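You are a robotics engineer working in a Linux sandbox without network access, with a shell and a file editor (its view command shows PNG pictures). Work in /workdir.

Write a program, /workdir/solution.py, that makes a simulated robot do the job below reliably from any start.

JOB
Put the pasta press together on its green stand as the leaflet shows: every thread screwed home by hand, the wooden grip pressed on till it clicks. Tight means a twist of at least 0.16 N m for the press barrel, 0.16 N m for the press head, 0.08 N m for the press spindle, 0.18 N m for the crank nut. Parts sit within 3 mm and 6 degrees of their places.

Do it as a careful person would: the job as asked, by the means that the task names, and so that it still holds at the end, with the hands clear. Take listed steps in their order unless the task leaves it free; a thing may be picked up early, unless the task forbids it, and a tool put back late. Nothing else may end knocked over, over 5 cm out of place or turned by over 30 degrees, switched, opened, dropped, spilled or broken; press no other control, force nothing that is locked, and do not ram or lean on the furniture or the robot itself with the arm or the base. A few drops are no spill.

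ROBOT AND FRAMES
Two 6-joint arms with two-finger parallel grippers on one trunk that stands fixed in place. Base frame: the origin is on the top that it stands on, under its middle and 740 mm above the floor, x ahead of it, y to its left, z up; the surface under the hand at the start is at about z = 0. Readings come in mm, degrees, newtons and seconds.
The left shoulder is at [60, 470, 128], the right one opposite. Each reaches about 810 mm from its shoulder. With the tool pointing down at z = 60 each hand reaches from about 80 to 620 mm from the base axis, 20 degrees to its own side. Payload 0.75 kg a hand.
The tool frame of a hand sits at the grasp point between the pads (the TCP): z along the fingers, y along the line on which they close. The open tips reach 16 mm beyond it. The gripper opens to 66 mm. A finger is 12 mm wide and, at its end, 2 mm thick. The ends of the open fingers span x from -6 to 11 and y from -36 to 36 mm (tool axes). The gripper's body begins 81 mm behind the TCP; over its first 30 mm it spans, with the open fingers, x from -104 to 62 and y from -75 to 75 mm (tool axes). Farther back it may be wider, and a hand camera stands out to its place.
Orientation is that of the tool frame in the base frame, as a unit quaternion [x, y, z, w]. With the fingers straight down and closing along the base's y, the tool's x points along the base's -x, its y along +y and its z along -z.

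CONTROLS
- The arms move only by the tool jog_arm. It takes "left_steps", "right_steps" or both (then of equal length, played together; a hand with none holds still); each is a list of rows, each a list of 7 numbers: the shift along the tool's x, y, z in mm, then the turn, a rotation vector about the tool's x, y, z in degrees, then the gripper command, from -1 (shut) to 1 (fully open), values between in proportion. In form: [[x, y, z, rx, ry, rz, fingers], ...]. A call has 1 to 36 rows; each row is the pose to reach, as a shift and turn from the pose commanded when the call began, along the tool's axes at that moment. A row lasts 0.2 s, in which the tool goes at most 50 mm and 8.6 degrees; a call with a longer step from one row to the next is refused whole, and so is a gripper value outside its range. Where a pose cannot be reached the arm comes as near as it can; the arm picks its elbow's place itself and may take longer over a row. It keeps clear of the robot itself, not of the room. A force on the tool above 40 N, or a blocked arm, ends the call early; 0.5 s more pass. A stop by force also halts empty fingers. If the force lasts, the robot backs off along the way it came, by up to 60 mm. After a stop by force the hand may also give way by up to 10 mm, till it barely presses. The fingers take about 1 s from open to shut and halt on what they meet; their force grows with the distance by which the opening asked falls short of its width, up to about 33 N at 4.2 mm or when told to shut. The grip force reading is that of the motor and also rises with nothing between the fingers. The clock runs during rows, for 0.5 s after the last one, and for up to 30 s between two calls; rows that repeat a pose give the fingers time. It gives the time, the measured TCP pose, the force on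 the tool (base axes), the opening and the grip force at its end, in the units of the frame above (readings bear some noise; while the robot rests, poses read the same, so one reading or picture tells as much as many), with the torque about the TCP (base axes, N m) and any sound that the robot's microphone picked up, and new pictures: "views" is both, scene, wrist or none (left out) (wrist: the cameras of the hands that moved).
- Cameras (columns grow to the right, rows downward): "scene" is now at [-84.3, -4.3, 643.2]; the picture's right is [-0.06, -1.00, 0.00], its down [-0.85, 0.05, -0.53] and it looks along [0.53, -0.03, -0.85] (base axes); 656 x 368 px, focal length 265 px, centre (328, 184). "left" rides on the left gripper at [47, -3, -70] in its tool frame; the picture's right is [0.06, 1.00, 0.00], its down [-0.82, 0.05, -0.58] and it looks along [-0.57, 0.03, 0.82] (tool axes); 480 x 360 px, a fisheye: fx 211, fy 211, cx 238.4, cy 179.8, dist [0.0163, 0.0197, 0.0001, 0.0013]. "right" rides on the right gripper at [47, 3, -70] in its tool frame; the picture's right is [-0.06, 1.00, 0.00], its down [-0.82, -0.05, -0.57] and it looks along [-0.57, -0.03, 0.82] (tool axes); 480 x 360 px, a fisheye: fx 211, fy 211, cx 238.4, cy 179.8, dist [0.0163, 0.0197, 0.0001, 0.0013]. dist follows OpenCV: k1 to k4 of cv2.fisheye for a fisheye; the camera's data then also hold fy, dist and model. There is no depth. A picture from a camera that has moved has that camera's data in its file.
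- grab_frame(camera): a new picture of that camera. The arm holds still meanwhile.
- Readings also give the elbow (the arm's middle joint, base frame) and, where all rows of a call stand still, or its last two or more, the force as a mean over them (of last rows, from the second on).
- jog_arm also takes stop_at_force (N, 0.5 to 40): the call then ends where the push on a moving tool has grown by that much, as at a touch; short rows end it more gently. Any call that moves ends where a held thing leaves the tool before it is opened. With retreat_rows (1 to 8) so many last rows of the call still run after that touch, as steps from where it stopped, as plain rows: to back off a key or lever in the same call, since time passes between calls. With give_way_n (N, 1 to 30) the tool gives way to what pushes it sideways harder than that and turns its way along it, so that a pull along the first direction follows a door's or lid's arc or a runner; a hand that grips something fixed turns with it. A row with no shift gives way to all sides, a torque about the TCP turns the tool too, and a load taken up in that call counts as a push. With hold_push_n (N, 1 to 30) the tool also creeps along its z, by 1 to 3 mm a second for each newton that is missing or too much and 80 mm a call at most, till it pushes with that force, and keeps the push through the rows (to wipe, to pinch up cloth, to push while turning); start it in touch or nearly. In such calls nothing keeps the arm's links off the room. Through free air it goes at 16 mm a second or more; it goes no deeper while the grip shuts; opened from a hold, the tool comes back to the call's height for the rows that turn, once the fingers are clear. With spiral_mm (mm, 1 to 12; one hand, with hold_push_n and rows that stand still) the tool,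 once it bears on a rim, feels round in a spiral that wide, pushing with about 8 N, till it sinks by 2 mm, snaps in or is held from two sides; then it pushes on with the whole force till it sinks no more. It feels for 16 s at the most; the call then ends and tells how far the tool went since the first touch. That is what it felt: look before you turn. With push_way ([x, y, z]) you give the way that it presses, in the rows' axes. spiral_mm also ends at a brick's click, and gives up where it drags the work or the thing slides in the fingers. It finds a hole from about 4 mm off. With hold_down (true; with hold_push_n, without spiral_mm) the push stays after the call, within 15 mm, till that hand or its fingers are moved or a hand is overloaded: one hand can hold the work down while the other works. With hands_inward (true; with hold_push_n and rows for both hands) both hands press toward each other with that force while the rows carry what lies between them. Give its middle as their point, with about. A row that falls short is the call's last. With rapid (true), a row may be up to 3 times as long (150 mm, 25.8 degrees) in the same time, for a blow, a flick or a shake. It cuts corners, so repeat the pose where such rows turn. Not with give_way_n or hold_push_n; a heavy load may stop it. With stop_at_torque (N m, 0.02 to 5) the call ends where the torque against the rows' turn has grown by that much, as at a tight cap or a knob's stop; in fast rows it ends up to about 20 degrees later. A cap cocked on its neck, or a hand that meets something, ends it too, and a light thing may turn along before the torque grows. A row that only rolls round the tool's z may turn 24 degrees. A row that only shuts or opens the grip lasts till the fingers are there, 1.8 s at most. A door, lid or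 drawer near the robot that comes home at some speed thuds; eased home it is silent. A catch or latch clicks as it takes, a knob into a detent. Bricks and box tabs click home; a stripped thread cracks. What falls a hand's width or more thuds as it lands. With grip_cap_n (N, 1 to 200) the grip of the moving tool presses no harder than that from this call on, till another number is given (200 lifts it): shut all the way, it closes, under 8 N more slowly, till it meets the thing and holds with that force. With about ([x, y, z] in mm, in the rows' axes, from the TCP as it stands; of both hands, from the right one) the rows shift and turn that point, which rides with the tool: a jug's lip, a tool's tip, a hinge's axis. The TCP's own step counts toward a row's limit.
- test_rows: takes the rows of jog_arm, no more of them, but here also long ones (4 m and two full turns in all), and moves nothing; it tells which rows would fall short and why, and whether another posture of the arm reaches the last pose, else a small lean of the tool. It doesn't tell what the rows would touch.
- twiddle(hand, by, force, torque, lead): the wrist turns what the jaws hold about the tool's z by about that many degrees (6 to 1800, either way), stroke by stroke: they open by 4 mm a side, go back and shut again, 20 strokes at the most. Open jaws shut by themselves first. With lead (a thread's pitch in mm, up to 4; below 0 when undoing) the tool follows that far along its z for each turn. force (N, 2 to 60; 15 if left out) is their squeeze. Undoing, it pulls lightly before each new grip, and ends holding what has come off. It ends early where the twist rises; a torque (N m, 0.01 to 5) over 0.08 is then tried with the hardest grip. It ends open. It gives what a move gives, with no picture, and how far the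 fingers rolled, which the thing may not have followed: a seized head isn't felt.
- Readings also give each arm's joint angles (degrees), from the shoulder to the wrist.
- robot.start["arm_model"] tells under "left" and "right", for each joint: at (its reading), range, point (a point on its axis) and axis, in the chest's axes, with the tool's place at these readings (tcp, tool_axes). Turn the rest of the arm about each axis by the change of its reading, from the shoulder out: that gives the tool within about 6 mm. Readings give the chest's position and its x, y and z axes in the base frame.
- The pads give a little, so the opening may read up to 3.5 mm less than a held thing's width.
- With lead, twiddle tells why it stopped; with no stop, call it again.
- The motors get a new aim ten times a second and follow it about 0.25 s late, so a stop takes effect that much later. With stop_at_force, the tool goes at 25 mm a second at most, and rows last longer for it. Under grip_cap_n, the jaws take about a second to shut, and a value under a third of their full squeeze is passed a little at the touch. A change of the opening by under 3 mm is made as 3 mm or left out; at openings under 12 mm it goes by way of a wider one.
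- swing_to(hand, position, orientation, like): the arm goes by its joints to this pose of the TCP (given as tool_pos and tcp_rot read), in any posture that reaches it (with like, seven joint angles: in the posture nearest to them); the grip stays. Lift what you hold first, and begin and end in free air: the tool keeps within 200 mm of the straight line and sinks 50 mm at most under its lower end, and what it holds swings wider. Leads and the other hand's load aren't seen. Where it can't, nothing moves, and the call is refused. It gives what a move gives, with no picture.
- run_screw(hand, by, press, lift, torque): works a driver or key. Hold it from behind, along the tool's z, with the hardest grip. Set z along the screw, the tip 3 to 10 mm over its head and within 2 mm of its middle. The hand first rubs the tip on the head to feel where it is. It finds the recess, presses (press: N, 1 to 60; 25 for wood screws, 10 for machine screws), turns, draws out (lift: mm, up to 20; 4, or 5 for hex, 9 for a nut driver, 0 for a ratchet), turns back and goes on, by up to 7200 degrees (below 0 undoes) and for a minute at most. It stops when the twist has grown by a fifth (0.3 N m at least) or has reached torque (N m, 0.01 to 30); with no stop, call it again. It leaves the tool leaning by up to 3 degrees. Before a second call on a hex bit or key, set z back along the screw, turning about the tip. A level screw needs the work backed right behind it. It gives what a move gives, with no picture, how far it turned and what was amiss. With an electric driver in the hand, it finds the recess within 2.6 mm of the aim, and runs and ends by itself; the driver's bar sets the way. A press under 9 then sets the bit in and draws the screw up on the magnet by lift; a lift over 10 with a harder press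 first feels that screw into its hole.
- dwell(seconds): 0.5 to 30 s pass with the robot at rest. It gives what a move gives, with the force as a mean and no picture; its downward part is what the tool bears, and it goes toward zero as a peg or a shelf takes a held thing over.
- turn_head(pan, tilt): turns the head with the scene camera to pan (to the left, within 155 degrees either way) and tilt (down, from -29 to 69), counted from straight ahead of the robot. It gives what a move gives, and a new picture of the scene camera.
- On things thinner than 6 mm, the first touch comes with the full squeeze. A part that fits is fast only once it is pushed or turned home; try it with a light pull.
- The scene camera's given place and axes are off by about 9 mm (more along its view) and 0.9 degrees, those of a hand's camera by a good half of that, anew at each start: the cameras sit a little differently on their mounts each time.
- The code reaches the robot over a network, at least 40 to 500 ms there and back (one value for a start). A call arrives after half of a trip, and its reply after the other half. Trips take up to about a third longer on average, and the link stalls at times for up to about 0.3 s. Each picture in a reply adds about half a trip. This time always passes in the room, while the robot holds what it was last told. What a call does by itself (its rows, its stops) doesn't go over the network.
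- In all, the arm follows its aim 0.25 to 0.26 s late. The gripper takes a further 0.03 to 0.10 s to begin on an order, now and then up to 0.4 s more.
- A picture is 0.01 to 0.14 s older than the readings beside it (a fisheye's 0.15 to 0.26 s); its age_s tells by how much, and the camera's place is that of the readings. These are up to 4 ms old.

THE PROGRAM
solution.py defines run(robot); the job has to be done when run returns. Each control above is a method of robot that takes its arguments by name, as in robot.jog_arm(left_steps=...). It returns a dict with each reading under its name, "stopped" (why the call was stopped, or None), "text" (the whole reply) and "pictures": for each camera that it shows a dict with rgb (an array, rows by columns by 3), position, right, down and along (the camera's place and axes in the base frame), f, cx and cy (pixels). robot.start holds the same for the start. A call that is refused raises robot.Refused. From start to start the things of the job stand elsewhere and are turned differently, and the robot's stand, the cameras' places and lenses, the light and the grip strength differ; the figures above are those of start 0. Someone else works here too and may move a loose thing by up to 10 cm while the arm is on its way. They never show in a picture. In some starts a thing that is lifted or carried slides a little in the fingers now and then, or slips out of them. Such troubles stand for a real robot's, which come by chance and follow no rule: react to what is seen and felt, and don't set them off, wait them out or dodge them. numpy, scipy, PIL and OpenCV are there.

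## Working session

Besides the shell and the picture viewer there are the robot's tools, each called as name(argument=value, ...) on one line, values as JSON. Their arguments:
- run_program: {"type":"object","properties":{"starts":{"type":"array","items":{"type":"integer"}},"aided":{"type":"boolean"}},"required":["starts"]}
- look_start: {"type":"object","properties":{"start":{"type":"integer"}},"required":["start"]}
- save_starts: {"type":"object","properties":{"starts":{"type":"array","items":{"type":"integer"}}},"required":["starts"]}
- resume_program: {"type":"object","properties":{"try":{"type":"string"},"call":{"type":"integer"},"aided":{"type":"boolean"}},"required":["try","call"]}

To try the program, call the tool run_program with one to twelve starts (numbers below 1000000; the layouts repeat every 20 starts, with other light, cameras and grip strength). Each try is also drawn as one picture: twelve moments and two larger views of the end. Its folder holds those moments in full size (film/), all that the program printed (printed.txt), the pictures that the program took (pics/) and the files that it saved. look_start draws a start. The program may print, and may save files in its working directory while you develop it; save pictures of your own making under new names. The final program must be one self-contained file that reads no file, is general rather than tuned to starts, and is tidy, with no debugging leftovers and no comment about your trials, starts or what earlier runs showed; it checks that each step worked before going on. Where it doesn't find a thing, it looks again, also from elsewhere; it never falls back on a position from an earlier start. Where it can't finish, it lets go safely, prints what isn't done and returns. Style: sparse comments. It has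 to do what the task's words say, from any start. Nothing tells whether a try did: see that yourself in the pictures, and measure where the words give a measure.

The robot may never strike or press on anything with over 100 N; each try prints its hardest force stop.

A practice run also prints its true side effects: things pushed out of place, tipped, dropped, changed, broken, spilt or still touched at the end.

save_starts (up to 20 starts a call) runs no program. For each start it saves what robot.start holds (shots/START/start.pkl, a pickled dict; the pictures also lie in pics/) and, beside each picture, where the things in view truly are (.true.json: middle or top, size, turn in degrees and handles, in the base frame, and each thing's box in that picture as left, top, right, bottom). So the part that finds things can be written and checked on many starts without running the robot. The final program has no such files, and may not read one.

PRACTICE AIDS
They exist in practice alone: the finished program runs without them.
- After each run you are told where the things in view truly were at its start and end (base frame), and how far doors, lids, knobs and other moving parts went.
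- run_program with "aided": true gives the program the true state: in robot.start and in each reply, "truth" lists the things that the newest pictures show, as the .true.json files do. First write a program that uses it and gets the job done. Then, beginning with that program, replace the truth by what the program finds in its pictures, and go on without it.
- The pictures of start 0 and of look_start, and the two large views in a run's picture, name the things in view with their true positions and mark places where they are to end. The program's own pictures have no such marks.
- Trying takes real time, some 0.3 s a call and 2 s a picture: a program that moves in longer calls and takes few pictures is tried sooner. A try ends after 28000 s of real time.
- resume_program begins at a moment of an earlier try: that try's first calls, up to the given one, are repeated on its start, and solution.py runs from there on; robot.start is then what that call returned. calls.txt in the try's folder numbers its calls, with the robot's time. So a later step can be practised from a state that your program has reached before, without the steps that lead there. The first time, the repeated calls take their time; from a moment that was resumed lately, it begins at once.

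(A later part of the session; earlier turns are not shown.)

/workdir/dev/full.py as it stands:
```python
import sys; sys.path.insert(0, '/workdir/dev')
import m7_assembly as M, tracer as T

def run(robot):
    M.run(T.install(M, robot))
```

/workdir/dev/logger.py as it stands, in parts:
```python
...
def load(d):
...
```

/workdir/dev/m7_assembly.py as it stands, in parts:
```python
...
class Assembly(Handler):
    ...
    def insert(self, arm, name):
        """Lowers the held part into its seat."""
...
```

View /workdir/runs/048_start120/film.png

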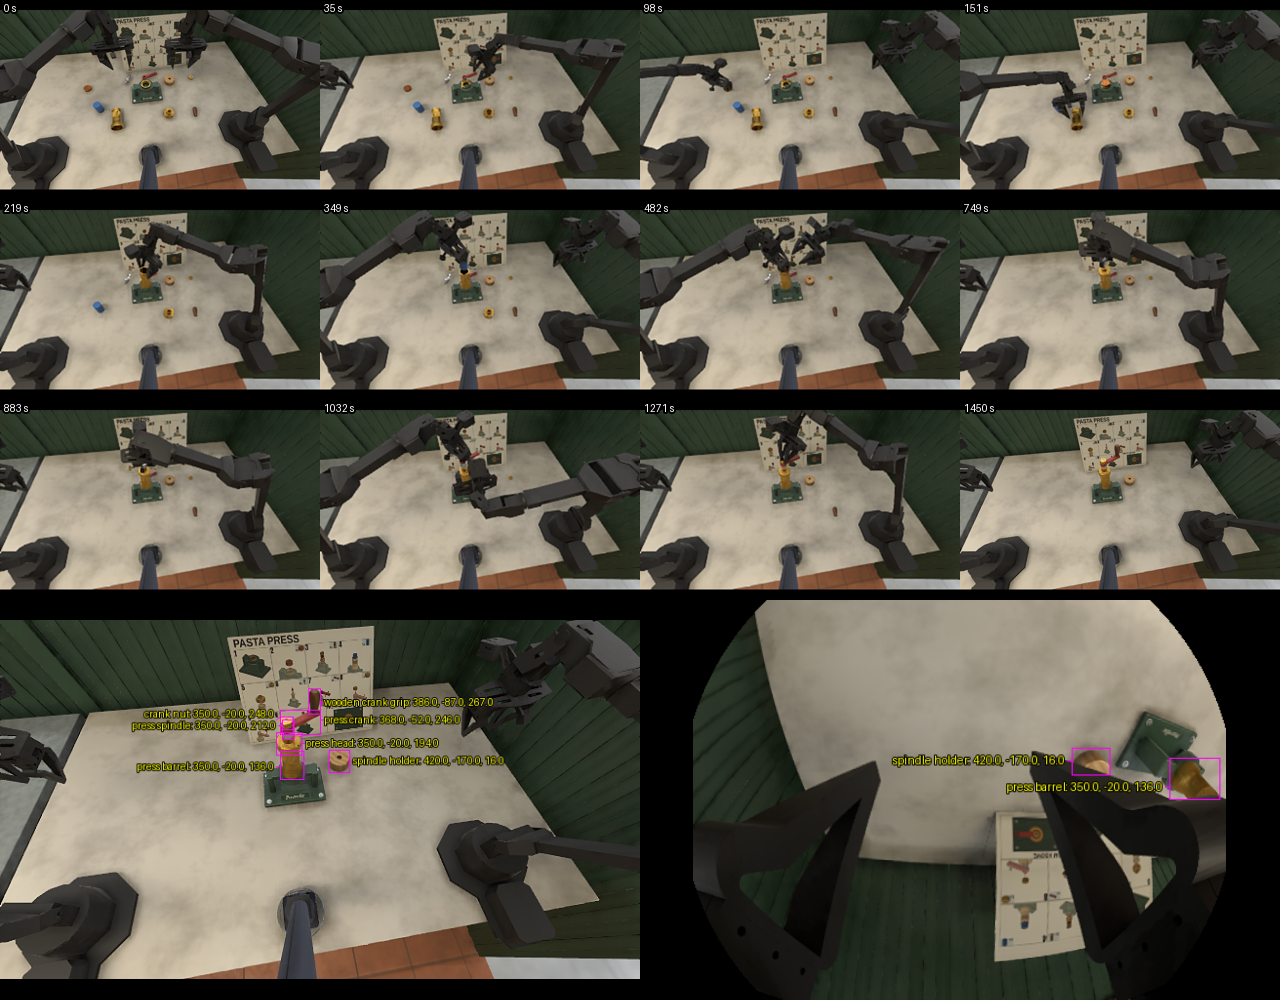

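```bash
cd /workdir && cp solution.py dev/old/solution_048.py && ls runs/048_start120 runs/048_start120/film && cat dev/turns.py
```

```text
runs/048_start120:
calls.txt
film
film.png
pics
printed.txt
solution.py

runs/048_start120/film:
00_0s.png
01_35s.png
02_98s.png
03_151s.png
04_219s.png
05_349s.png
06_482s.png
07_749s.png
08_883s.png
09_1032s.png
10_1271s.png
11_1450s.png
"""dev only: true turn of each thread between engagement and the end, relative to its parent"""
import sys,glob,re; sys.path.insert(0,'/workdir/dev')
from logger import load
from devtools import NAME
PAR={'barrel':None,'head':'barrel','spindle':'head','nut':'spindle'}; EXP={'barrel':180,'head':0,'spindle':180,'nut':0}
def check(run):
    tr=open(run+'/trace.txt').read().split('\n'); out=[]
    hist={}; T={}
    for name,kw,r,t in load(run):
        for x in r.get('truth') or []: T[NAME[x['name']]]=x; hist.setdefault(NAME[x['name']],[]).append((kw['n'],x['yaw'],x['centre'][2]))
    def at(p,n,after=False):
        h=hist[p]; c=[x for x in h if x[0]<=n]; return c[-1][1]
    for p in PAR:
        n0=[int(l.split()[0]) for l in tr if f' strokes {p} ' in l]
        if not n0: continue
        n0=n0[0]; rel=lambda n: at(p,n)-(at(PAR[p],n) if PAR[p] else 0)
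        nd=[int(l.split()[0]) for l in tr if f' DONE {p} ' in l]
        w=lambda a:(a+180)%360-180
        S=[re.search(r'Tz (\S+)',l).group(1)+'*'*('stopped' in l) for l in tr if ' stroke ' in l and nd and n0<int(l.split()[0])<=nd[0]][-4:]
        out.append(f"{p} {w(rel(nd[0])-rel(n0)-EXP[p]) if nd else 0:.0f}/{w(rel(9999)-rel(n0)-EXP[p]):.0f} ({' '.join(S)})")
    print(run[-12:],' | '.join(out))
for a in sys.argv[1:]:
    for run in sorted(glob.glob(f'/workdir/runs/{a}*')): check(run)
```

```bash
cd /workdir && cp dev/full.py solution.py && df -h . | tail -1 && du -sh runs
```

```text
/dev/vda        252G   11G   71G  13% /
8.0G	runs
```

run_program(starts=[122,123,124,125,126,127,128,129,130,131,132,133], aided=true)

```text
start 122: the program ran to its end; ended at 1342 s after 596 calls; force stops 0; side effects: none; picture: runs/049_start122/film.png
truly, at the start (base frame, mm): spaghetti die middle [334.0, -194.0, 8.0], turned 149.0 degrees; blue piston middle [387.0, 290.0, 31.0], turned -100.0 degrees; press crank middle [139.0, -44.0, 17.0], turned 32.0 degrees; press barrel middle [413.0, 133.0, 27.0], turned -166.0 degrees; press head middle [133.0, 230.0, 17.0], turned 157.0 degrees; press spindle middle [293.0, 156.0, 13.0], turned 58.0 degrees; crank nut middle [537.0, -203.0, 7.0], turned 82.0 degrees; wooden crank grip middle [115.0, -127.0, 12.0], turned -92.0 degrees; spindle holder middle [420.0, -170.0, 16.0], turned -90.0 degrees; pasta press leaflet middle [612.0, 80.0, 133.0], turned -83.0 degrees
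truly, at the end (base frame, mm): press crank middle [372.0, 9.0, 246.0], turned 52.0 degrees; press barrel middle [350.0, -20.0, 136.0], turned -115.0 degrees; press head middle [350.0, -20.0, 194.0], turned -95.0 degrees; press spindle middle [350.0, -20.0, 212.0], turned -38.0 degrees; crank nut middle [350.0, -20.0, 248.0], turned 83.0 degrees; wooden crank grip middle [397.0, 40.0, 267.0], turned -102.0 degrees; spindle holder middle [420.0, -170.0, 16.0], turned -90.0 degrees
[die hung] [256 pick: something is in the way of the spindle] [crank hung] [nut hung] [grip hung] The pasta press is put together.

start 123: the program ran to its end; ended at 1440 s after 577 calls; force stops 0; side effects: none; picture: runs/049_start123/film.png
truly, at the start (base frame, mm): spaghetti die middle [101.0, 27.0, 8.0], turned 102.0 degrees; blue piston middle [245.0, 131.0, 31.0], turned 92.0 degrees; press crank middle [396.0, -296.0, 17.0], turned -37.0 degrees; press barrel middle [381.0, 187.0, 27.0], turned 4.0 degrees; press head middle [237.0, 215.0, 17.0], turned 19.0 degrees; press spindle middle [325.0, -161.0, 13.0], turned 158.0 degrees; crank nut middle [449.0, 55.0, 7.0], turned -21.0 degrees; wooden crank grip middle [225.0, 44.0, 12.0], turned 55.0 degrees; spindle holder middle [420.0, -120.0, 16.0], turned -90.0 degrees; pasta press leaflet middle [580.0, -43.0, 133.0], turned -90.0 degrees
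truly, at the end (base frame, mm): press crank middle [381.0, 48.0, 246.0], turned 30.0 degrees; press barrel middle [350.0, 30.0, 136.0], turned 104.0 degrees; press head middle [350.0, 30.0, 194.0], turned -22.0 degrees; press spindle middle [350.0, 30.0, 212.0], turned 31.0 degrees; crank nut middle [350.0, 30.0, 248.0], turned -9.0 degrees; wooden crank grip middle [416.0, 68.0, 267.0], turned 154.0 degrees; spindle holder middle [420.0, -120.0, 16.0], turned -90.0 degrees
[25 refit: the nut is not where it was] [crank hung] [nut hung] The pasta press is put together.

start 124: the program ran to its end; ended at 1547 s after 571 calls; force stops 0; side effects: none; picture: runs/049_start124/film.png
truly, at the start (base frame, mm): spaghetti die middle [281.0, -65.0, 8.0], turned 70.0 degrees; blue piston middle [148.0, 136.0, 31.0], turned -120.0 degrees; press crank middle [346.0, -197.0, 17.0], turned -12.0 degrees; press barrel middle [315.0, 345.0, 27.0], turned 86.0 degrees; press head middle [117.0, 55.0, 17.0], turned 171.0 degrees; press spindle middle [196.0, 215.0, 13.0], turned -17.0 degrees; crank nut middle [418.0, 196.0, 7.0], turned 63.0 degrees; wooden crank grip middle [376.0, -99.0, 12.0], turned 51.0 degrees; spindle holder middle [370.0, -20.0, 16.0], turned -90.0 degrees; pasta press leaflet middle [578.0, 143.0, 133.0], turned -89.0 degrees
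truly, at the end (base frame, mm): press crank middle [310.0, 95.0, 246.0], turned -74.0 degrees; press barrel middle [300.0, 130.0, 136.0], turned -7.0 degrees; press head middle [300.0, 130.0, 194.0], turned -139.0 degrees; press spindle middle [300.0, 130.0, 212.0], turned -73.0 degrees; crank nut middle [300.0, 130.0, 248.0], turned 90.0 degrees; wooden crank grip middle [321.0, 57.0, 267.0], turned -105.0 degrees; pasta press leaflet middle [578.0, 143.0, 133.0], turned -89.0 degrees
[352 refit: the crank is not where it was] [364 found crank t4] [crank hung] [nut hung] The pasta press is put together.

start 125: the program ran to its end; ended at 1454 s after 568 calls; force stops 0; side effects: none; picture: runs/049_start125/film.png
truly, at the start (base frame, mm): spaghetti die middle [191.0, 168.0, 8.0], turned 167.0 degrees; blue piston middle [294.0, 189.0, 31.0], turned -146.0 degrees; press crank middle [151.0, -24.0, 17.0], turned -37.0 degrees; press barrel middle [436.0, 55.0, 27.0], turned -145.0 degrees; press head middle [273.0, 284.0, 17.0], turned 4.0 degrees; press spindle middle [16.0, -137.0, 13.0], turned 64.0 degrees; crank nut middle [302.0, -161.0, 7.0], turned 149.0 degrees; wooden crank grip middle [349.0, -254.0, 12.0], turned -164.0 degrees; spindle holder middle [370.0, -170.0, 16.0], turned -90.0 degrees; pasta press leaflet middle [614.0, -3.0, 133.0], turned -90.0 degrees
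truly, at the end (base frame, mm): press crank middle [331.0, 0.0, 246.0], turned 32.0 degrees; press barrel middle [300.0, -20.0, 136.0], turned -15.0 degrees; press head middle [300.0, -20.0, 194.0], turned 17.0 degrees; press spindle middle [300.0, -20.0, 212.0], turned 34.0 degrees; crank nut middle [300.0, -20.0, 248.0], turned 156.0 degrees; wooden crank grip middle [364.0, 21.0, 267.0], turned -140.0 degrees; spindle holder middle [370.0, -170.0, 16.0], turned -90.0 degrees
[piston hung] [head hung] [grip hung] The pasta press is put together.

start 126: the program ran to its end; ended at 1547 s after 649 calls; force stops 0; side effects: none; picture: runs/049_start126/film.png
truly, at the start (base frame, mm): spaghetti die middle [424.0, 350.0, 8.0], turned -139.0 degrees; blue piston middle [120.0, 139.0, 31.0], turned -180.0 degrees; press crank middle [196.0, 36.0, 17.0], turned 108.0 degrees; press barrel middle [492.0, 89.0, 27.0], turned -7.0 degrees; press head middle [402.0, 254.0, 17.0], turned -120.0 degrees; press spindle middle [294.0, -187.0, 13.0], turned -151.0 degrees; crank nut middle [409.0, -195.0, 7.0], turned 39.0 degrees; wooden crank grip middle [518.0, -302.0, 12.0], turned -32.0 degrees; spindle holder middle [420.0, -120.0, 16.0], turned -90.0 degrees; pasta press leaflet middle [659.0, 30.0, 133.0], turned -90.0 degrees
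truly, at the end (base frame, mm): press crank middle [348.0, -7.0, 246.0], turned -94.0 degrees; press barrel middle [350.0, 30.0, 136.0], turned 97.0 degrees; press head middle [350.0, 30.0, 194.0], turned -160.0 degrees; press spindle middle [350.0, 30.0, 212.0], turned 87.0 degrees; crank nut middle [350.0, 30.0, 248.0], turned -73.0 degrees; wooden crank grip middle [345.0, -46.0, 267.0], turned -115.0 degrees; spindle holder middle [420.0, -120.0, 16.0], turned -90.0 degrees
[barrel hung] [crank hung] [crank hung] [crank hung] [nut hung] The pasta press is put together.

start 127: the program ran to its end; ended at 1447 s after 627 calls; force stops 0; side effects: none; picture: runs/049_start127/film.png
truly, at the start (base frame, mm): spaghetti die middle [93.0, 8.0, 8.0], turned 107.0 degrees; blue piston middle [245.0, -40.0, 31.0], turned -175.0 degrees; press crank middle [480.0, -325.0, 17.0], turned -164.0 degrees; press barrel middle [477.0, 68.0, 27.0], turned -79.0 degrees; press head middle [283.0, 317.0, 17.0], turned -108.0 degrees; press spindle middle [450.0, -38.0, 13.0], turned -149.0 degrees; crank nut middle [256.0, -117.0, 7.0], turned -113.0 degrees; wooden crank grip middle [264.0, -191.0, 12.0], turned -135.0 degrees; spindle holder middle [420.0, -170.0, 16.0], turned -90.0 degrees; pasta press leaflet middle [650.0, 47.0, 133.0], turned -91.0 degrees
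truly, at the end (base frame, mm): press crank middle [382.0, -2.0, 246.0], turned 29.0 degrees; press barrel middle [350.0, -20.0, 136.0], turned 1.0 degrees; press head middle [350.0, -20.0, 194.0], turned 118.0 degrees; press spindle middle [350.0, -20.0, 212.0], turned 31.0 degrees; crank nut middle [350.0, -20.0, 248.0], turned -84.0 degrees; wooden crank grip middle [416.0, 17.0, 267.0], turned -120.0 degrees; spindle holder middle [420.0, -170.0, 16.0], turned -90.0 degrees
[nut hung] [grip hung] The pasta press is put together.

start 128: the program ran to its end; ended at 1372 s after 625 calls; force stops 0; side effects: none; picture: runs/049_start128/film.png
truly, at the start (base frame, mm): spaghetti die middle [351.0, 193.0, 8.0], turned 178.0 degrees; blue piston middle [193.0, 78.0, 31.0], turned 158.0 degrees; press crank middle [218.0, -142.0, 17.0], turned -39.0 degrees; press barrel middle [412.0, 309.0, 27.0], turned 179.0 degrees; press head middle [122.0, -60.0, 17.0], turned -4.0 degrees; press spindle middle [140.0, -248.0, 13.0], turned 133.0 degrees; crank nut middle [263.0, -252.0, 7.0], turned -75.0 degrees; wooden crank grip middle [436.0, -107.0, 12.0], turned 168.0 degrees; spindle holder middle [370.0, -170.0, 16.0], turned -90.0 degrees; pasta press leaflet middle [603.0, -41.0, 133.0], turned -93.0 degrees
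truly, at the end (base frame, mm): press crank middle [316.0, 13.0, 246.0], turned 64.0 degrees; press barrel middle [300.0, -20.0, 136.0], turned -14.0 degrees; press head middle [300.0, -20.0, 194.0], turned 41.0 degrees; press spindle middle [300.0, -20.0, 212.0], turned 65.0 degrees; crank nut middle [300.0, -20.0, 248.0], turned -14.0 degrees; wooden crank grip middle [333.0, 48.0, 267.0], turned 99.0 degrees; spindle holder middle [370.0, -170.0, 16.0], turned -90.0 degrees
[70 play: the barrel slipped out of the fingers] [77 found barrel t94] [piston hung] [269 screw: the head is not screwed home] [crank hung] [nut hung] [grip hung] The pasta press is put together.

start 129: the program ran to its end; ended at 1585 s after 628 calls; force stops 0; side effects: none; picture: runs/049_start129/film.png
truly, at the start (base frame, mm): spaghetti die middle [413.0, 121.0, 8.0], turned -66.0 degrees; blue piston middle [327.0, 252.0, 31.0], turned 19.0 degrees; press crank middle [224.0, -106.0, 17.0], turned -31.0 degrees; press barrel middle [398.0, 354.0, 27.0], turned -122.0 degrees; press head middle [180.0, 298.0, 17.0], turned -81.0 degrees; press spindle middle [146.0, 122.0, 13.0], turned -136.0 degrees; crank nut middle [288.0, -214.0, 7.0], turned 107.0 degrees; wooden crank grip middle [185.0, 32.0, 12.0], turned 124.0 degrees; spindle holder middle [370.0, -70.0, 16.0], turned -90.0 degrees; pasta press leaflet middle [582.0, 53.0, 133.0], turned -87.0 degrees
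truly, at the end (base frame, mm): press crank middle [335.0, 70.0, 246.0], turned -17.0 degrees; press barrel middle [300.0, 80.0, 136.0], turned 5.0 degrees; press head middle [300.0, 80.0, 194.0], turned 15.0 degrees; press spindle middle [300.0, 80.0, 212.0], turned -106.0 degrees; crank nut middle [300.0, 80.0, 248.0], turned -136.0 degrees; wooden crank grip middle [373.0, 58.0, 267.0], turned -143.0 degrees; spindle holder middle [370.0, -70.0, 16.0], turned -90.0 degrees
[73 refit: the barrel is not where it was] [barrel hung] [head hung] [393 refit: the crank is not where it was] [405 found crank t3] [crank hung] [nut hung] [grip hung] The pasta press is put together.

start 130: the program ran to its end; ended at 1477 s after 608 calls; force stops 0; side effects: none; picture: runs/049_start130/film.png
truly, at the start (base frame, mm): spaghetti die middle [257.0, 251.0, 8.0], turned -59.0 degrees; blue piston middle [228.0, 103.0, 31.0], turned -38.0 degrees; press crank middle [131.0, -120.0, 17.0], turned 97.0 degrees; press barrel middle [104.0, 220.0, 27.0], turned -160.0 degrees; press head middle [436.0, 272.0, 17.0], turned -60.0 degrees; press spindle middle [474.0, 22.0, 13.0], turned 84.0 degrees; crank nut middle [451.0, 149.0, 7.0], turned 123.0 degrees; wooden crank grip middle [391.0, -183.0, 12.0], turned 117.0 degrees; spindle holder middle [420.0, -70.0, 16.0], turned -90.0 degrees
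truly, at the end (base frame, mm): press crank middle [373.0, 52.0, 246.0], turned -51.0 degrees; press barrel middle [350.0, 80.0, 136.0], turned -9.0 degrees; press head middle [350.0, 80.0, 194.0], turned -84.0 degrees; press spindle middle [350.0, 80.0, 212.0], turned 40.0 degrees; crank nut middle [350.0, 80.0, 248.0], turned -168.0 degrees; wooden crank grip middle [398.0, 21.0, 267.0], turned -135.0 degrees
[piston hung] [crank hung] [crank hung] [crank hung] [crank hung] The pasta press is put together.

start 131: the program ran to its end; ended at 1373 s after 562 calls; force stops 0; side effects: none; picture: runs/049_start131/film.png
truly, at the start (base frame, mm): spaghetti die middle [182.0, 326.0, 8.0], turned -134.0 degrees; blue piston middle [350.0, 166.0, 31.0], turned 125.0 degrees; press crank middle [141.0, 75.0, 17.0], turned -60.0 degrees; press barrel middle [186.0, 214.0, 27.0], turned 90.0 degrees; press head middle [422.0, 27.0, 17.0], turned -37.0 degrees; press spindle middle [358.0, 269.0, 13.0], turned -131.0 degrees; crank nut middle [231.0, -122.0, 7.0], turned 42.0 degrees; wooden crank grip middle [351.0, -223.0, 12.0], turned 141.0 degrees; spindle holder middle [370.0, -120.0, 16.0], turned -90.0 degrees; pasta press leaflet middle [586.0, 62.0, 133.0], turned -93.0 degrees
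truly, at the end (base frame, mm): press crank middle [304.0, -6.0, 246.0], turned -84.0 degrees; press barrel middle [300.0, 30.0, 136.0], turned -117.0 degrees; press head middle [300.0, 30.0, 194.0], turned 21.0 degrees; press spindle middle [300.0, 30.0, 212.0], turned -84.0 degrees; crank nut middle [300.0, 30.0, 248.0], turned 38.0 degrees; wooden crank grip middle [308.0, -46.0, 267.0], turned -121.0 degrees; spindle holder middle [370.0, -120.0, 16.0], turned -90.0 degrees
[piston hung] [crank hung] [nut hung] [grip hung] The pasta press is put together.

start 132: the program ran to its end; ended at 1415 s after 633 calls; force stops 0; side effects: none; picture: runs/049_start132/film.png
truly, at the start (base frame, mm): spaghetti die middle [425.0, 201.0, 8.0], turned 12.0 degrees; blue piston middle [431.0, 76.0, 31.0], turned 0.0 degrees; press crank middle [310.0, -228.0, 17.0], turned -79.0 degrees; press barrel middle [360.0, 354.0, 27.0], turned 71.0 degrees; press head middle [154.0, 35.0, 17.0], turned 176.0 degrees; press spindle middle [168.0, 212.0, 13.0], turned 126.0 degrees; crank nut middle [482.0, -41.0, 7.0], turned 66.0 degrees; wooden crank grip middle [222.0, -112.0, 12.0], turned -63.0 degrees; spindle holder middle [370.0, -70.0, 16.0], turned -90.0 degrees; pasta press leaflet middle [615.0, 62.0, 133.0], turned -89.0 degrees
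truly, at the end (base frame, mm): press crank middle [325.0, 53.0, 246.0], turned -48.0 degrees; press barrel middle [300.0, 80.0, 136.0], turned -14.0 degrees; press head middle [300.0, 80.0, 194.0], turned -166.0 degrees; press spindle middle [300.0, 80.0, 212.0], turned -136.0 degrees; crank nut middle [300.0, 80.0, 248.0], turned 55.0 degrees; wooden crank grip middle [351.0, 24.0, 267.0], turned -127.0 degrees; spindle holder middle [370.0, -70.0, 16.0], turned -90.0 degrees
[122 refit: the piston is not where it was] [piston hung] [crank hung] [crank hung] [crank hung] [crank hung] [crank hung] [nut hung] [grip hung] The pasta press is put together.

start 133: the program ran to its end; ended at 1054 s after 387 calls; force stops 0; side effects: press spindle on the floor; picture: runs/049_start133/film.png
truly, at the start (base frame, mm): spaghetti die middle [315.0, 231.0, 8.0], turned 102.0 degrees; blue piston middle [413.0, 117.0, 31.0], turned -52.0 degrees; press crank middle [268.0, -269.0, 17.0], turned -172.0 degrees; press barrel middle [428.0, 1.0, 27.0], turned -59.0 degrees; press head middle [184.0, 26.0, 17.0], turned 180.0 degrees; press spindle middle [442.0, -109.0, 13.0], turned 144.0 degrees; crank nut middle [455.0, -289.0, 7.0], turned 5.0 degrees; wooden crank grip middle [124.0, -93.0, 12.0], turned -2.0 degrees; spindle holder middle [370.0, -170.0, 16.0], turned -90.0 degrees; pasta press leaflet middle [608.0, -39.0, 133.0], turned -92.0 degrees
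truly, at the end (base frame, mm): press crank middle [268.0, -269.0, 17.0], turned -172.0 degrees; press barrel middle [300.0, -20.0, 136.0], turned 93.0 degrees; press head middle [300.0, -20.0, 194.0], turned -142.0 degrees; wooden crank grip middle [124.0, -93.0, 12.0], turned -2.0 degrees; spindle holder middle [370.0, -170.0, 16.0], turned -90.0 degrees
[die hung] [130 refit: the piston is not where it was] [246 play: the spindle slipped out of the fingers] [253 found spindle t90] [255 refit: the spindle is not where it was] [309 found spindle t90] [323 pick: the fingers missed the spindle] [332 found spindle t90] [334 refit: the spindle is not where it was] [343 found spindle t90] [354 pick: the fingers missed the spindle] [361 found spindle t90] [369 pick: the fingers missed the spindle] [379 found spindle t90] [381 refit: the spindle is not where it was] Stopped: the spindle is not where it was. Not done: spindle, crank, nut, grip.
```

```bash
cd /workdir && awk '$1>=236' runs/049_start133/trace.txt | cut -c1-190 | head -90; cat dev/t24.py; cat dev/look.py | head -40
```

```text
237 558s   stroke 111 pad [312.7 -22.6 184.9] Tz -0.12 F [-3.3 -5.1 -2.9] gap 55.9 stopped in row 4 (right hand): the torque grew by the amount
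239 561s   sight head 0.87 n271 [ -0.5  -0.3 176.7] tilt 0.5 true [300.0, -20.0, 194.0] y-142 t0
239 561s DONE head true [300.0, -20.0, 194.0] y-142 t0
239 561s MOUNT spindle
239 561s pick spindle right [420.  -85.3  12.5] tilt 90.0 q [  41.6   43.1   63.6   -0.    73.3 -102.4]
240 566s   confirm spindle 0.85 [-3.8  0.8  0. ]
241 568s   confirm spindle 0.83 [-0.8  0.8  0. ]
245 576s   in hand spindle 0.86 n174 s2.9 pad [ 4.  -0.2 45.8] lean 90 foot [105.8 -64.7  65.4] tilt 90.2 F [ 1.5  1.2 -4.3] true [441.0, -109.0, 66.0] y-125 t90
245 576s picked spindle right lean 90 steep 0 open 42.2 gap 24.0 force 33.0 pad [ 4.  -0.2 45.8] lean now 90
246 580s TROUBLE in play : the spindle slipped out of the fingers
247 582s   text heard: thud
248 583s   text heard: thud
249 588s MOUNT spindle
253 603s   examine spindle [ 517.1 -169.1    0. ] (array([ 525.1, -171.3,   12.5]), np.float64(90.0)) true [677.0, 534.0, -727.0] y163 t90
253 603s found spindle [ 525.1 -213.6   12.5] true [677.0, 534.0, -727.0] y163 t90
253 603s pick spindle right [ 525.1 -213.6   12.5] tilt 90.0 q [ 36.7  38.9  72.2 -10.6  57.2 -48.5]
254 608s   confirm spindle 0.62 [-3.4 -1.6  0. ]
255 611s   confirm spindle 0.51 [1.2 3.2 0. ]
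255 611s TROUBLE in refit : the spindle is not where it was
258 620s MOUNT spindle
265 650s   examine spindle [373.2 -26.6   0. ] False true [677.0, 534.0, -727.0] y163 t90
268 662s   examine spindle [ 728.2 -299.7    0. ] False true [677.0, 534.0, -727.0] y163 t90
269 665s   examine spindle [ 732.9 -218.1    0. ] False true [677.0, 534.0, -727.0] y163 t90
270 668s   examine spindle [ 726.6 -378.8    0. ] False true [677.0, 534.0, -727.0] y163 t90
277 694s   examine spindle [344.9  57.4  10.2] False true [677.0, 534.0, -727.0] y163 t90
287 737s   examine spindle [258.3  51.1  10.2] False true [677.0, 534.0, -727.0] y163 t90
295 771s   examine spindle [343.5 -97.4  10.2] False true [677.0, 534.0, -727.0] y163 t90
299 788s   examine spindle [262.9 -80.2  10.2] False true [677.0, 534.0, -727.0] y163 t90
309 825s   examine spindle [261.6 -11.6  10.2] (array([259. , -10.8,  22.7]), np.float64(90.0)) true [677.0, 534.0, -727.0] y163 t90
309 825s found spindle [267.8 -52.2  22.7] true [677.0, 534.0, -727.0] y163 t90
309 825s pick spindle left [267.8 -52.2  22.7] tilt 90.0 q [ 71.6  21.5 106.5 -26.2  22.2  11.3]
311 838s   confirm spindle 0.61 [ 0.9 10.3  0. ]
312 840s   confirm spindle 0.61 [0.1 5.6 0. ]
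322 851s   settle 6 [ 0.1  0.1 -0.7] 1.0 1.5
323 852s TROUBLE in pick : the fingers missed the spindle
326 860s MOUNT spindle
332 882s   examine spindle [264.8 -27.   10.2] (array([259.2, -35.8,  22.7]), np.float64(90.0)) true [677.0, 534.0, -727.0] y163 t90
332 882s found spindle [268.    5.6  22.7] true [677.0, 534.0, -727.0] y163 t90
332 882s pick spindle right [268.    5.6  22.7] tilt 90.0 q [  75.5   20.4  113.5  -66.3   26.6 -134.5]
333 892s   confirm spindle 0.58 [-0.7  1.1  0. ]
334 894s   confirm spindle 0.54 [0.7 5.  0. ]
334 894s TROUBLE in refit : the spindle is not where it was
337 902s MOUNT spindle
343 923s   examine spindle [261.7 -12.   10.2] (array([259.2, -35.8,  22.7]), np.float64(90.0)) true [677.0, 534.0, -727.0] y163 t90
343 923s found spindle [268.    5.6  22.7] true [677.0, 534.0, -727.0] y163 t90
343 923s pick spindle right [268.    5.6  22.7] tilt 90.0 q [ 75.8  20.5 112.6 -64.8  27.2  44. ]
344 928s   confirm spindle 0.68 [-6.5 -8.9  0. ]
345 930s   confirm spindle 0.72 [ 0.2 -4.5  0. ]
349 934s   settle 4 [-0.5 -1.   0.4] 1.5 4
354 941s TROUBLE in pick : the fingers missed the spindle
357 949s MOUNT spindle
361 961s   examine spindle [262.7 -35.1  10.2] (array([260.1, -14.8,  22.7]), np.float64(90.0)) true [677.0, 534.0, -727.0] y163 t90
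361 961s found spindle [273.2 -55.1  22.7] true [677.0, 534.0, -727.0] y163 t90
361 961s pick spindle left [273.2 -55.1  22.7] tilt 90.0 q [  72.8   21.6  109.6  -44.9   18.2 -144.6]
364 978s   confirm spindle 0.62 [-2.4  7.6  0. ]
365 980s   confirm spindle 0.6 [ 1.1 -1.4  0. ]
369 986s TROUBLE in pick : the fingers missed the spindle
372 994s MOUNT spindle
379 1022s   examine spindle [265.3 -26.1  10.2] (array([259.8, -36.4,  22.7]), np.float64(90.0)) true [677.0, 534.0, -727.0] y163 t90
379 1022s found spindle [268.6   5.   22.7] true [677.0, 534.0, -727.0] y163 t90
379 1022s pick spindle right [268.6   5.   22.7] tilt 90.0 q [  75.4   20.4  113.6  -66.4   26.5 -134.5]
380 1031s   confirm spindle 0.57 [-1.7  2.1  0. ]
381 1034s   confirm spindle 0.53 [0.7 4.  0. ]
381 1034s TROUBLE in refit : the spindle is not where it was
import sys; sys.path.insert(0,'/workdir/dev')
from logger import load
from devtools import NAME
run,part,a,b=sys.argv[1],sys.argv[2],int(sys.argv[3]),int(sys.argv[4]); last=None
for name,kw,r,t in load('/workdir/runs/'+run):
    if a<=kw['n']<=b:
        T={NAME[x['name']]:x for x in r.get('truth') or []}
        h=[k for k in kw if k.endswith('_steps')]; h=h[0][:-6] if h else 'left'
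        s=(T[part]['centre'],T[part]['yaw'],T[part]['tilt'],T.get('spindle',{}).get('yaw')) if part in T else None
        if s!=last or 'stop_at_torque' in kw: print(kw['n'],h,s,kw.get('stop_at_torque',''),r.get(h+'_wrist_torque'),r.get(h+'_finger_gap'),r.get(h+'_grip_force'),(r.get('stopped') or '')[:18])
        last=s
"""views of a traced run: cell,V=replay('035_start9'); V[call number]"""
import sys; sys.path.insert(0,'/workdir/dev')
from m7_assembly import *
from devtools import draw, sheet, NAME, true_pose
from logger import load
import pickle, glob
np.set_printoptions(precision=1, suppress=True, linewidth=170)
def replay(run,want=None,state='survey'):
    d='/workdir/runs/'+run; c=pickle.load(open(sorted(glob.glob(f'{d}/state_{state}*.pkl'))[0],'rb'))[0]; c.room.heard=''; V={}; truth={}
    for name,kw,r,t in load(d):
        if 't' in r:
            for a in c.arms: a.note(r)
        for x in r.get('truth') or []: truth[NAME[x['name']]]=x
        for h,p in (r.get('pictures') or {}).items():
            if h in SIDE and (want is None or kw['n'] in want): v=V[kw['n']]=View(c.arms[h=='right'],p); v.truth=dict(truth); v.tag=t
    return c,V
def crop(v,X,bodies=(),w=70,s=2.5,text='',h=None):
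    h=h or w; u=v.project(X).clip([w,h],[480-w,360-h]); return draw(v,bodies,s,(u[0]-w,u[1]-h,u[0]+w,u[1]+h),text,flip=True)
def out(ims,n=4): sheet(ims,n,'/workdir/v/a.png')
```

View /workdir/runs/049_start133/film.png

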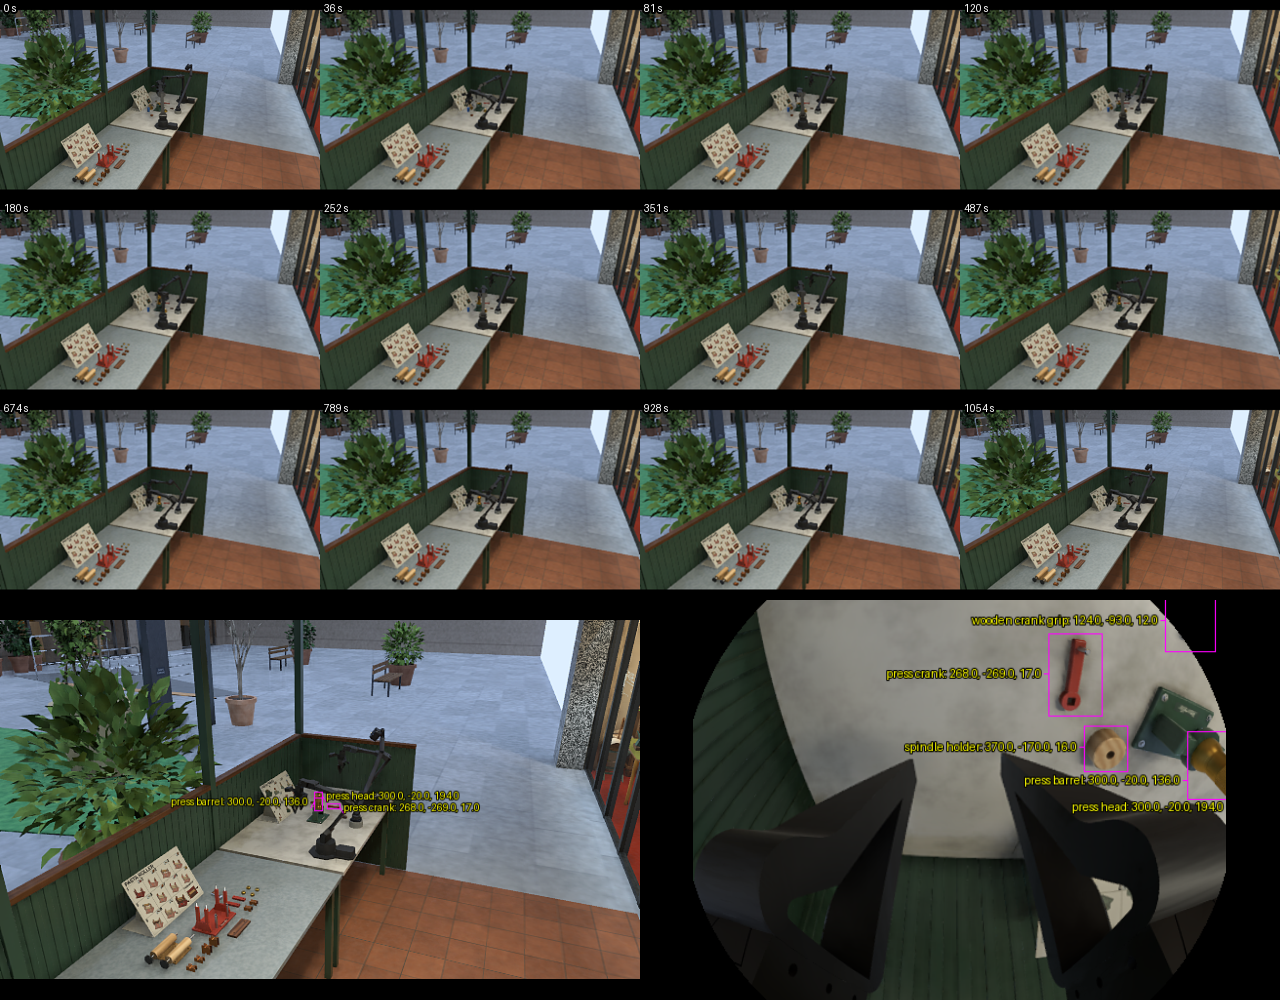

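```bash
cd /workdir && python3 dev/t24.py 049_start133 spindle 239 254; python3 - <<'E'
import sys; sys.path.insert(0,'/workdir/dev')
from logger import load
import numpy as np
for name,kw,r,t in load('/workdir/runs/049_start133'):
    if 244<=kw['n']<=249:
        print(kw['n'],name,r.get('t'),r.get('right_tool_pos'),r.get('right_tcp_rot'),r.get('right_finger_gap'),r.get('stopped'),r.get('heard'))
        if kw['n']==246:
            print(np.array(kw['right_steps']).round(0)); print(r['text'][-400:])
E
```

```text
239 right ([442.0, -109.0, 13.0], 144.0, 90, 144.0)  [0.11, -0.07, -0.01] 66.0 0.1 
244 right ([441.0, -109.0, 13.0], -126.0, 90, -126.0)  [0.05, -0.14, -0.01] 24.0 32.7 
245 right ([441.0, -109.0, 66.0], -125.0, 90, -125.0)  [0.11, -0.06, -0.01] 24.0 33.0 
246 right ([584.0, 222.0, 13.0], 176.0, 89, 176.0)  [0.09, -0.06, 0.04] 0.0 25.6 stopped in row 14 
247 right ([725.0, 282.0, -597.0], 158.0, 47, 158.0)  [-0.03, 0.11, 0.03] 13.9 0.1 
248 right ([677.0, 535.0, -727.0], 164.0, 85, 164.0)  [0.01, 0.02, 0.03] 13.9 0.1 
249 left ([677.0, 534.0, -727.0], 163.0, 90, 163.0)  [-0.03, 0.0, 0.0] 66.0 0.0 
244 jog_arm 572.8 [444.9, -119.7, 19.2] [0.945, -0.324, -0.031, 0.023] 24.0 None None
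245 jog_arm 576.0 [444.9, -119.3, 72.8] [0.945, -0.323, -0.033, 0.025] 24.0 None None
246 jog_arm 580.5 [369.1, -87.8, 233.7] [0.886, -0.455, -0.091, -0.011] 0.0 stopped in row 14 (right hand): the held thing left the tool; the commanded pose is now the measured one thud
[[  -2.   -5.  -12.    2.   -0.   -0.   -1.]
 [  -7.  -13.  -38.    5.   -0.   -1.   -1.]
 [ -13.  -19.  -64.    8.   -0.   -2.   -1.]
 [ -19.  -23.  -91.   11.   -0.   -3.   -1.]
 [ -23.  -25. -104.   13.   -0.   -3.   -1.]
 [ -24.  -25. -108.   13.   -0.   -3.   -1.]
 [ -32.  -19. -113.   12.   -2.   -1.   -1.]
 [ -47.   -7. -123.   10.   -4.    3.   -1.]
 [ -62.    6. -134.    7.   -6.    7.   -1.]
 [ -76.   20. -145.    4.   -8.   11.   -1.]
 [ -83.   27. -151.    3.   -9.   13.   -1.]
 [ -85.   29. -152.    2.   -9.   13.   -1.]
 [ -87.   31. -152.    1.   -9.   17.   -1.]
 [ -94.   35. -151.   -1.   -8.   23.   -1.]
 [-101.   39. -151.   -3.   -7.   30.   -1.]
 [-108.   43. -150.   -4.   -5.   37.   -1.]
 [-115.   48. -152.   -6.   -4.   44.   -1.]
 [-121.   53. -155.   -7.   -2.   51.   -1.]
 [-128.   59. -157.   -8.   -1.   57.   -1.]
 [-134.   64. -160.   -8.    1.   64.   -1.]
 [-140.   69. -163.   -9.    3.   71.   -1.]
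 [-146.   75. -166.   -9.    5.   78.   -1.]
 [-152.   81. -169.   -9.    7.   85.   -1.]
 [-155.   83. -171.   -9.    8.   88.   -1.]
 [-156.   84. -172.   -9.    9.   89.   -1.]
 [-164.   99. -179.  -10.    9.   91.   -1.]
 [-178.  119. -180.  -12.   12.   95.   -1.]
 [-190.  141. -181.  -13.   15.   99.   -1.]
 [-201.  165. -181.  -14.   18.  103.   -1.]
 [-206.  177. -181.  -14.   19.  105.   -1.]
 [-207.  180. -181.  -15.   20.  106.   -1.]
 [-201.  183. -172.  -13.   22.  106.   -1.]
 [-191.  191. -154.  -10.   26.  107.   -1.]
 [-179.  200. -138.   -7.   30.  107.   -1.]
 [-166.  211. -122.   -4.   35.  106.   -1.]
 [-159.  217. -115.   -3.   37.  106.   -1.]]
ght_grip_force: 25.6
right_joint angles: [46.8, 31.1, 0.0, 44.2, 10.8, 106.1, -76.0]
right_elbow: [201.0, -320.0, 354.0]
right joints allow a turn about the tool's z of: [250.0, -90.0]
chest position: [-0.1, 0.2, 128.0]
chest axes: [[1.0, 0.0, 0.0], [0.0, 1.0, 0.0], [0.0, 0.0, 1.0]]
heard: thud
stopped in row 14 (right hand): the held thing left the tool; the commanded pose is now the measured one
247 jog_arm 581.6 [368.7, -88.0, 238.3] [0.886, -0.455, -0.09, -0.016] 13.9 None thud
248 jog_arm 582.8 [367.7, -88.6, 247.7] [0.886, -0.454, -0.087, -0.025] 13.9 None thud
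249 dwell 587.5 [367.5, -88.6, 249.3] [0.887, -0.453, -0.086, -0.027] 13.9 None None
```

```bash
cd /workdir && grep -n "head\|stroke" runs/049_start128/trace.txt | awk '$1+0>0' | cut -d: -f2- | awk '$1>=195 && $1<=300' | cut -c1-170; python3 dev/turns.py 049; grep -h "  text" runs/049*/trace.txt | cut -d' ' -f5- | cut -c1-100 | sort | uniq -c | sort -rn | head
```

```text
197 458s   in hand head 0.83 n285 s0.8 pad [-0.4 -1.1 11. ] lean 20 foot [ -1.5  -0.3 199.9] tilt 0.8 F [ 4.9 -7.7 -0.5] true [299.0, -21.0, 217.0] y39 t1
205 466s   in hand head 0.80 n282 s1.1 pad [-0.5 -1.4 11.4] lean 22 foot [ -0.3   0.9 185.5] tilt 0.7 F [ 2.8 -6.8 -0.1] true [300.0, -20.0, 203.0] y41 t0
206 466s  sunk True head -65 aim z 183.1
206 466s inserted head [  0.5  -0.9 184.4] q [63.9 23.8 63.3  0.6 72.  -0.8]
208 469s   sight head 0.85 n246 [  0.    0.5 185.2] tilt 0.4 true [300.0, -20.0, 203.0] y41 t0
208 469s strokes head right [ 20.  121.2   1.2]
215 491s   stroke 1 pad [302.1 -22.7 196.5] Tz 0.05 F [-3.3 -9.9  0.2] gap 57.5 
225 507s   stroke 1 pad [300.4 -22.6 194.7] Tz 0.09 F [-2.9 -5.5  0.5] gap 57.5 
230 519s   stroke 1 pad [302.2 -22.4 194.1] Tz 0.09 F [-2.  -6.8 -0.3] gap 57.8 
234 531s   stroke 1 pad [300.9 -22.3 193. ] Tz 0.09 F [-5.2 -9.4  0.1] gap 57.8 
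238 542s   stroke 2 pad [300.3 -22.4 192.7] Tz 0.06 F [-3.5 -7.5  0.3] gap 57.8 
242 553s   stroke 1 pad [300.8 -22.4 191.3] Tz 0.04 F [-3.5 -6.8 -0.8] gap 57.8 
246 565s   stroke 1 pad [301.  -22.6 190. ] Tz 0.14 F [-2.3 -8.6 -0.3] gap 57.5 
250 576s   stroke 1 pad [302.8 -22.6 188.8] Tz 0.11 F [-2. -8.  0.] gap 55.8 
254 586s   stroke 35 pad [300.5 -22.9 188.9] Tz -0.34 F [-0.9  1.   5.5] gap 55.8 stopped in row 14 (right hand): the torque grew by the amoun
262 597s   stroke 112 pad [300.3 -21.2 186.4] Tz 0.06 F [-0.6 -0.5 -1. ] gap 56.4 stopped in row 3 (right hand): the torque grew by the amount
267 604s   stroke 114 pad [300.1 -21.1 186.3] Tz 0.03 F [-1.1 -1.9 -4.5] gap 56.1 stopped in row 4 (right hand): the torque grew by the amount
269 607s   sight head 0.87 n292 [  0.2  -0.9 181.2] tilt 0.3 true [300.0, -20.0, 194.0] y41 t0
269 607s TROUBLE in screw : the head is not screwed home
271 610s MOUNT head
271 610s strokes head right [ 20.  121.2   1.2]
276 620s   stroke 115 pad [300.1 -21.1 191.9] Tz -0.03 F [-1.9 -1.3  1. ] gap 56.1 stopped in row 3 (right hand): the torque grew by the amount
281 626s   stroke 114 pad [299.7 -20.5 191.3] Tz 0.0 F [-1.5 -2.9 -4.1] gap 56.1 stopped in row 4 (right hand): the torque grew by the amount
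285 631s   stroke 115 pad [300.6 -22.1 194.1] Tz -0.04 F [-1.5 -1.2 -3.7] gap 56.1 stopped in row 4 (right hand): the torque grew by the amount
287 634s   sight head 0.89 n273 [  0.6  -0.5 176.3] tilt 0.4 true [300.0, -20.0, 194.0] y41 t0
287 634s DONE head true [300.0, -20.0, 194.0] y41 t0
049_start122 barrel 2/2 (0.07 -0.04* 0.0* -0.05*) | head -14/-14 (0.27 -0.28* -0.32* -0.06*) | spindle 0/0 (0.06 -0.21* -0.22* -0.25*) | nut 2/2 (0.07 -0.21* -0.2* 0.36)
049_start123 barrel 0/0 (0.07 -0.27* -0.32* 0.07*) | head 0/0 (0.25 -0.35* -0.37* -0.07*) | spindle 0/0 (0.09 -0.18* -0.23* -0.2*) | nut -24/-23 (0.07 -0.19* -0.2* -0.02)
049_start124 barrel 1/1 (0.07 -0.27* -0.15* 0.04*) | head 0/0 (0.08 -0.35* -0.37* -0.14*) | spindle 7/0 (0.03 -0.15* -0.16* -0.22*) | nut -7/-7 (0.18 -0.24* -0.2* 0.37)
049_start125 barrel 0/0 (0.1 -0.21* -0.32* -0.21*) | head -15/-15 (0.05 -0.27* -0.32* -0.18*) | spindle 1/0 (0.07 -0.2* -0.21* -0.19*) | nut -14/-14 (0.13 -0.24* -0.17* 0.07)
049_start126 barrel 1/1 (0.11 -0.12* -0.33* -0.14*) | head 1/1 (0.11 -0.28* -0.29* -0.18*) | spindle 3/0 (0.08 -0.16* -0.15* -0.22*) | nut -18/-18 (0.18 -0.15* -0.25* 0.0*)
049_start127 barrel 0/0 (0.04 -0.27* -0.34* -0.07*) | head 0/0 (0.05 -0.1* -0.33* -0.09*) | spindle 0/0 (0.17 -0.23* -0.21* -0.21*) | nut -26/-26 (0.12 -0.22* -0.16* 0.12)
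049_start128 barrel 0/0 (0.08 -0.27* -0.29* 0.62) | head 0/0 (0.03* -0.03* 0.0* -0.04*) | spindle 0/0 (0.16 -0.18* -0.18* -0.2*) | nut -9/-9 (0.1 0.11* -0.18* -0.01*)
049_start129 barrel -1/-1 (0.1 -0.28* -0.35* -0.07*) | head 1/1 (0.06 -0.28* -0.21* -0.29*) | spindle 3/1 (0.07 -0.17* -0.22* -0.19*) | nut -26/-26 (0.02 -0.19* -0.18* 0.49)
049_start130 barrel 0/0 (0.05 -0.25* -0.05* -0.03*) | head 0/0 (0.09 -0.23* -0.35* -0.15*) | spindle 4/2 (0.03 -0.14* -0.19* -0.18*) | nut -9/-9 (0.09 -0.09* -0.22* 0.33)
049_start131 barrel 1/1 (0.08 -0.32* -0.35* -0.05*) | head 3/0 (0.11 -0.36* -0.38* -0.35*) | spindle 2/0 (0.08 -0.18* -0.17* -0.2*) | nut -28/-27 (0.16 -0.21* -0.21* 0.23)
049_start132 barrel 1/1 (0.09 -0.25* -0.18* -0.2*) | head 0/0 (0.08 -0.3* -0.39* -0.22*) | spindle 3/1 (0.06 -0.21* -0.23* -0.22*) | nut -27/-28 (0.13 -0.18* -0.22* -0.2*)
049_start133 barrel 1/1 (0.03 -0.13* -0.37* -0.06*) | head 0/0 (0.07 -0.31* -0.35* -0.12*)
     11 text heard: snap
      2 text heard: thud
```

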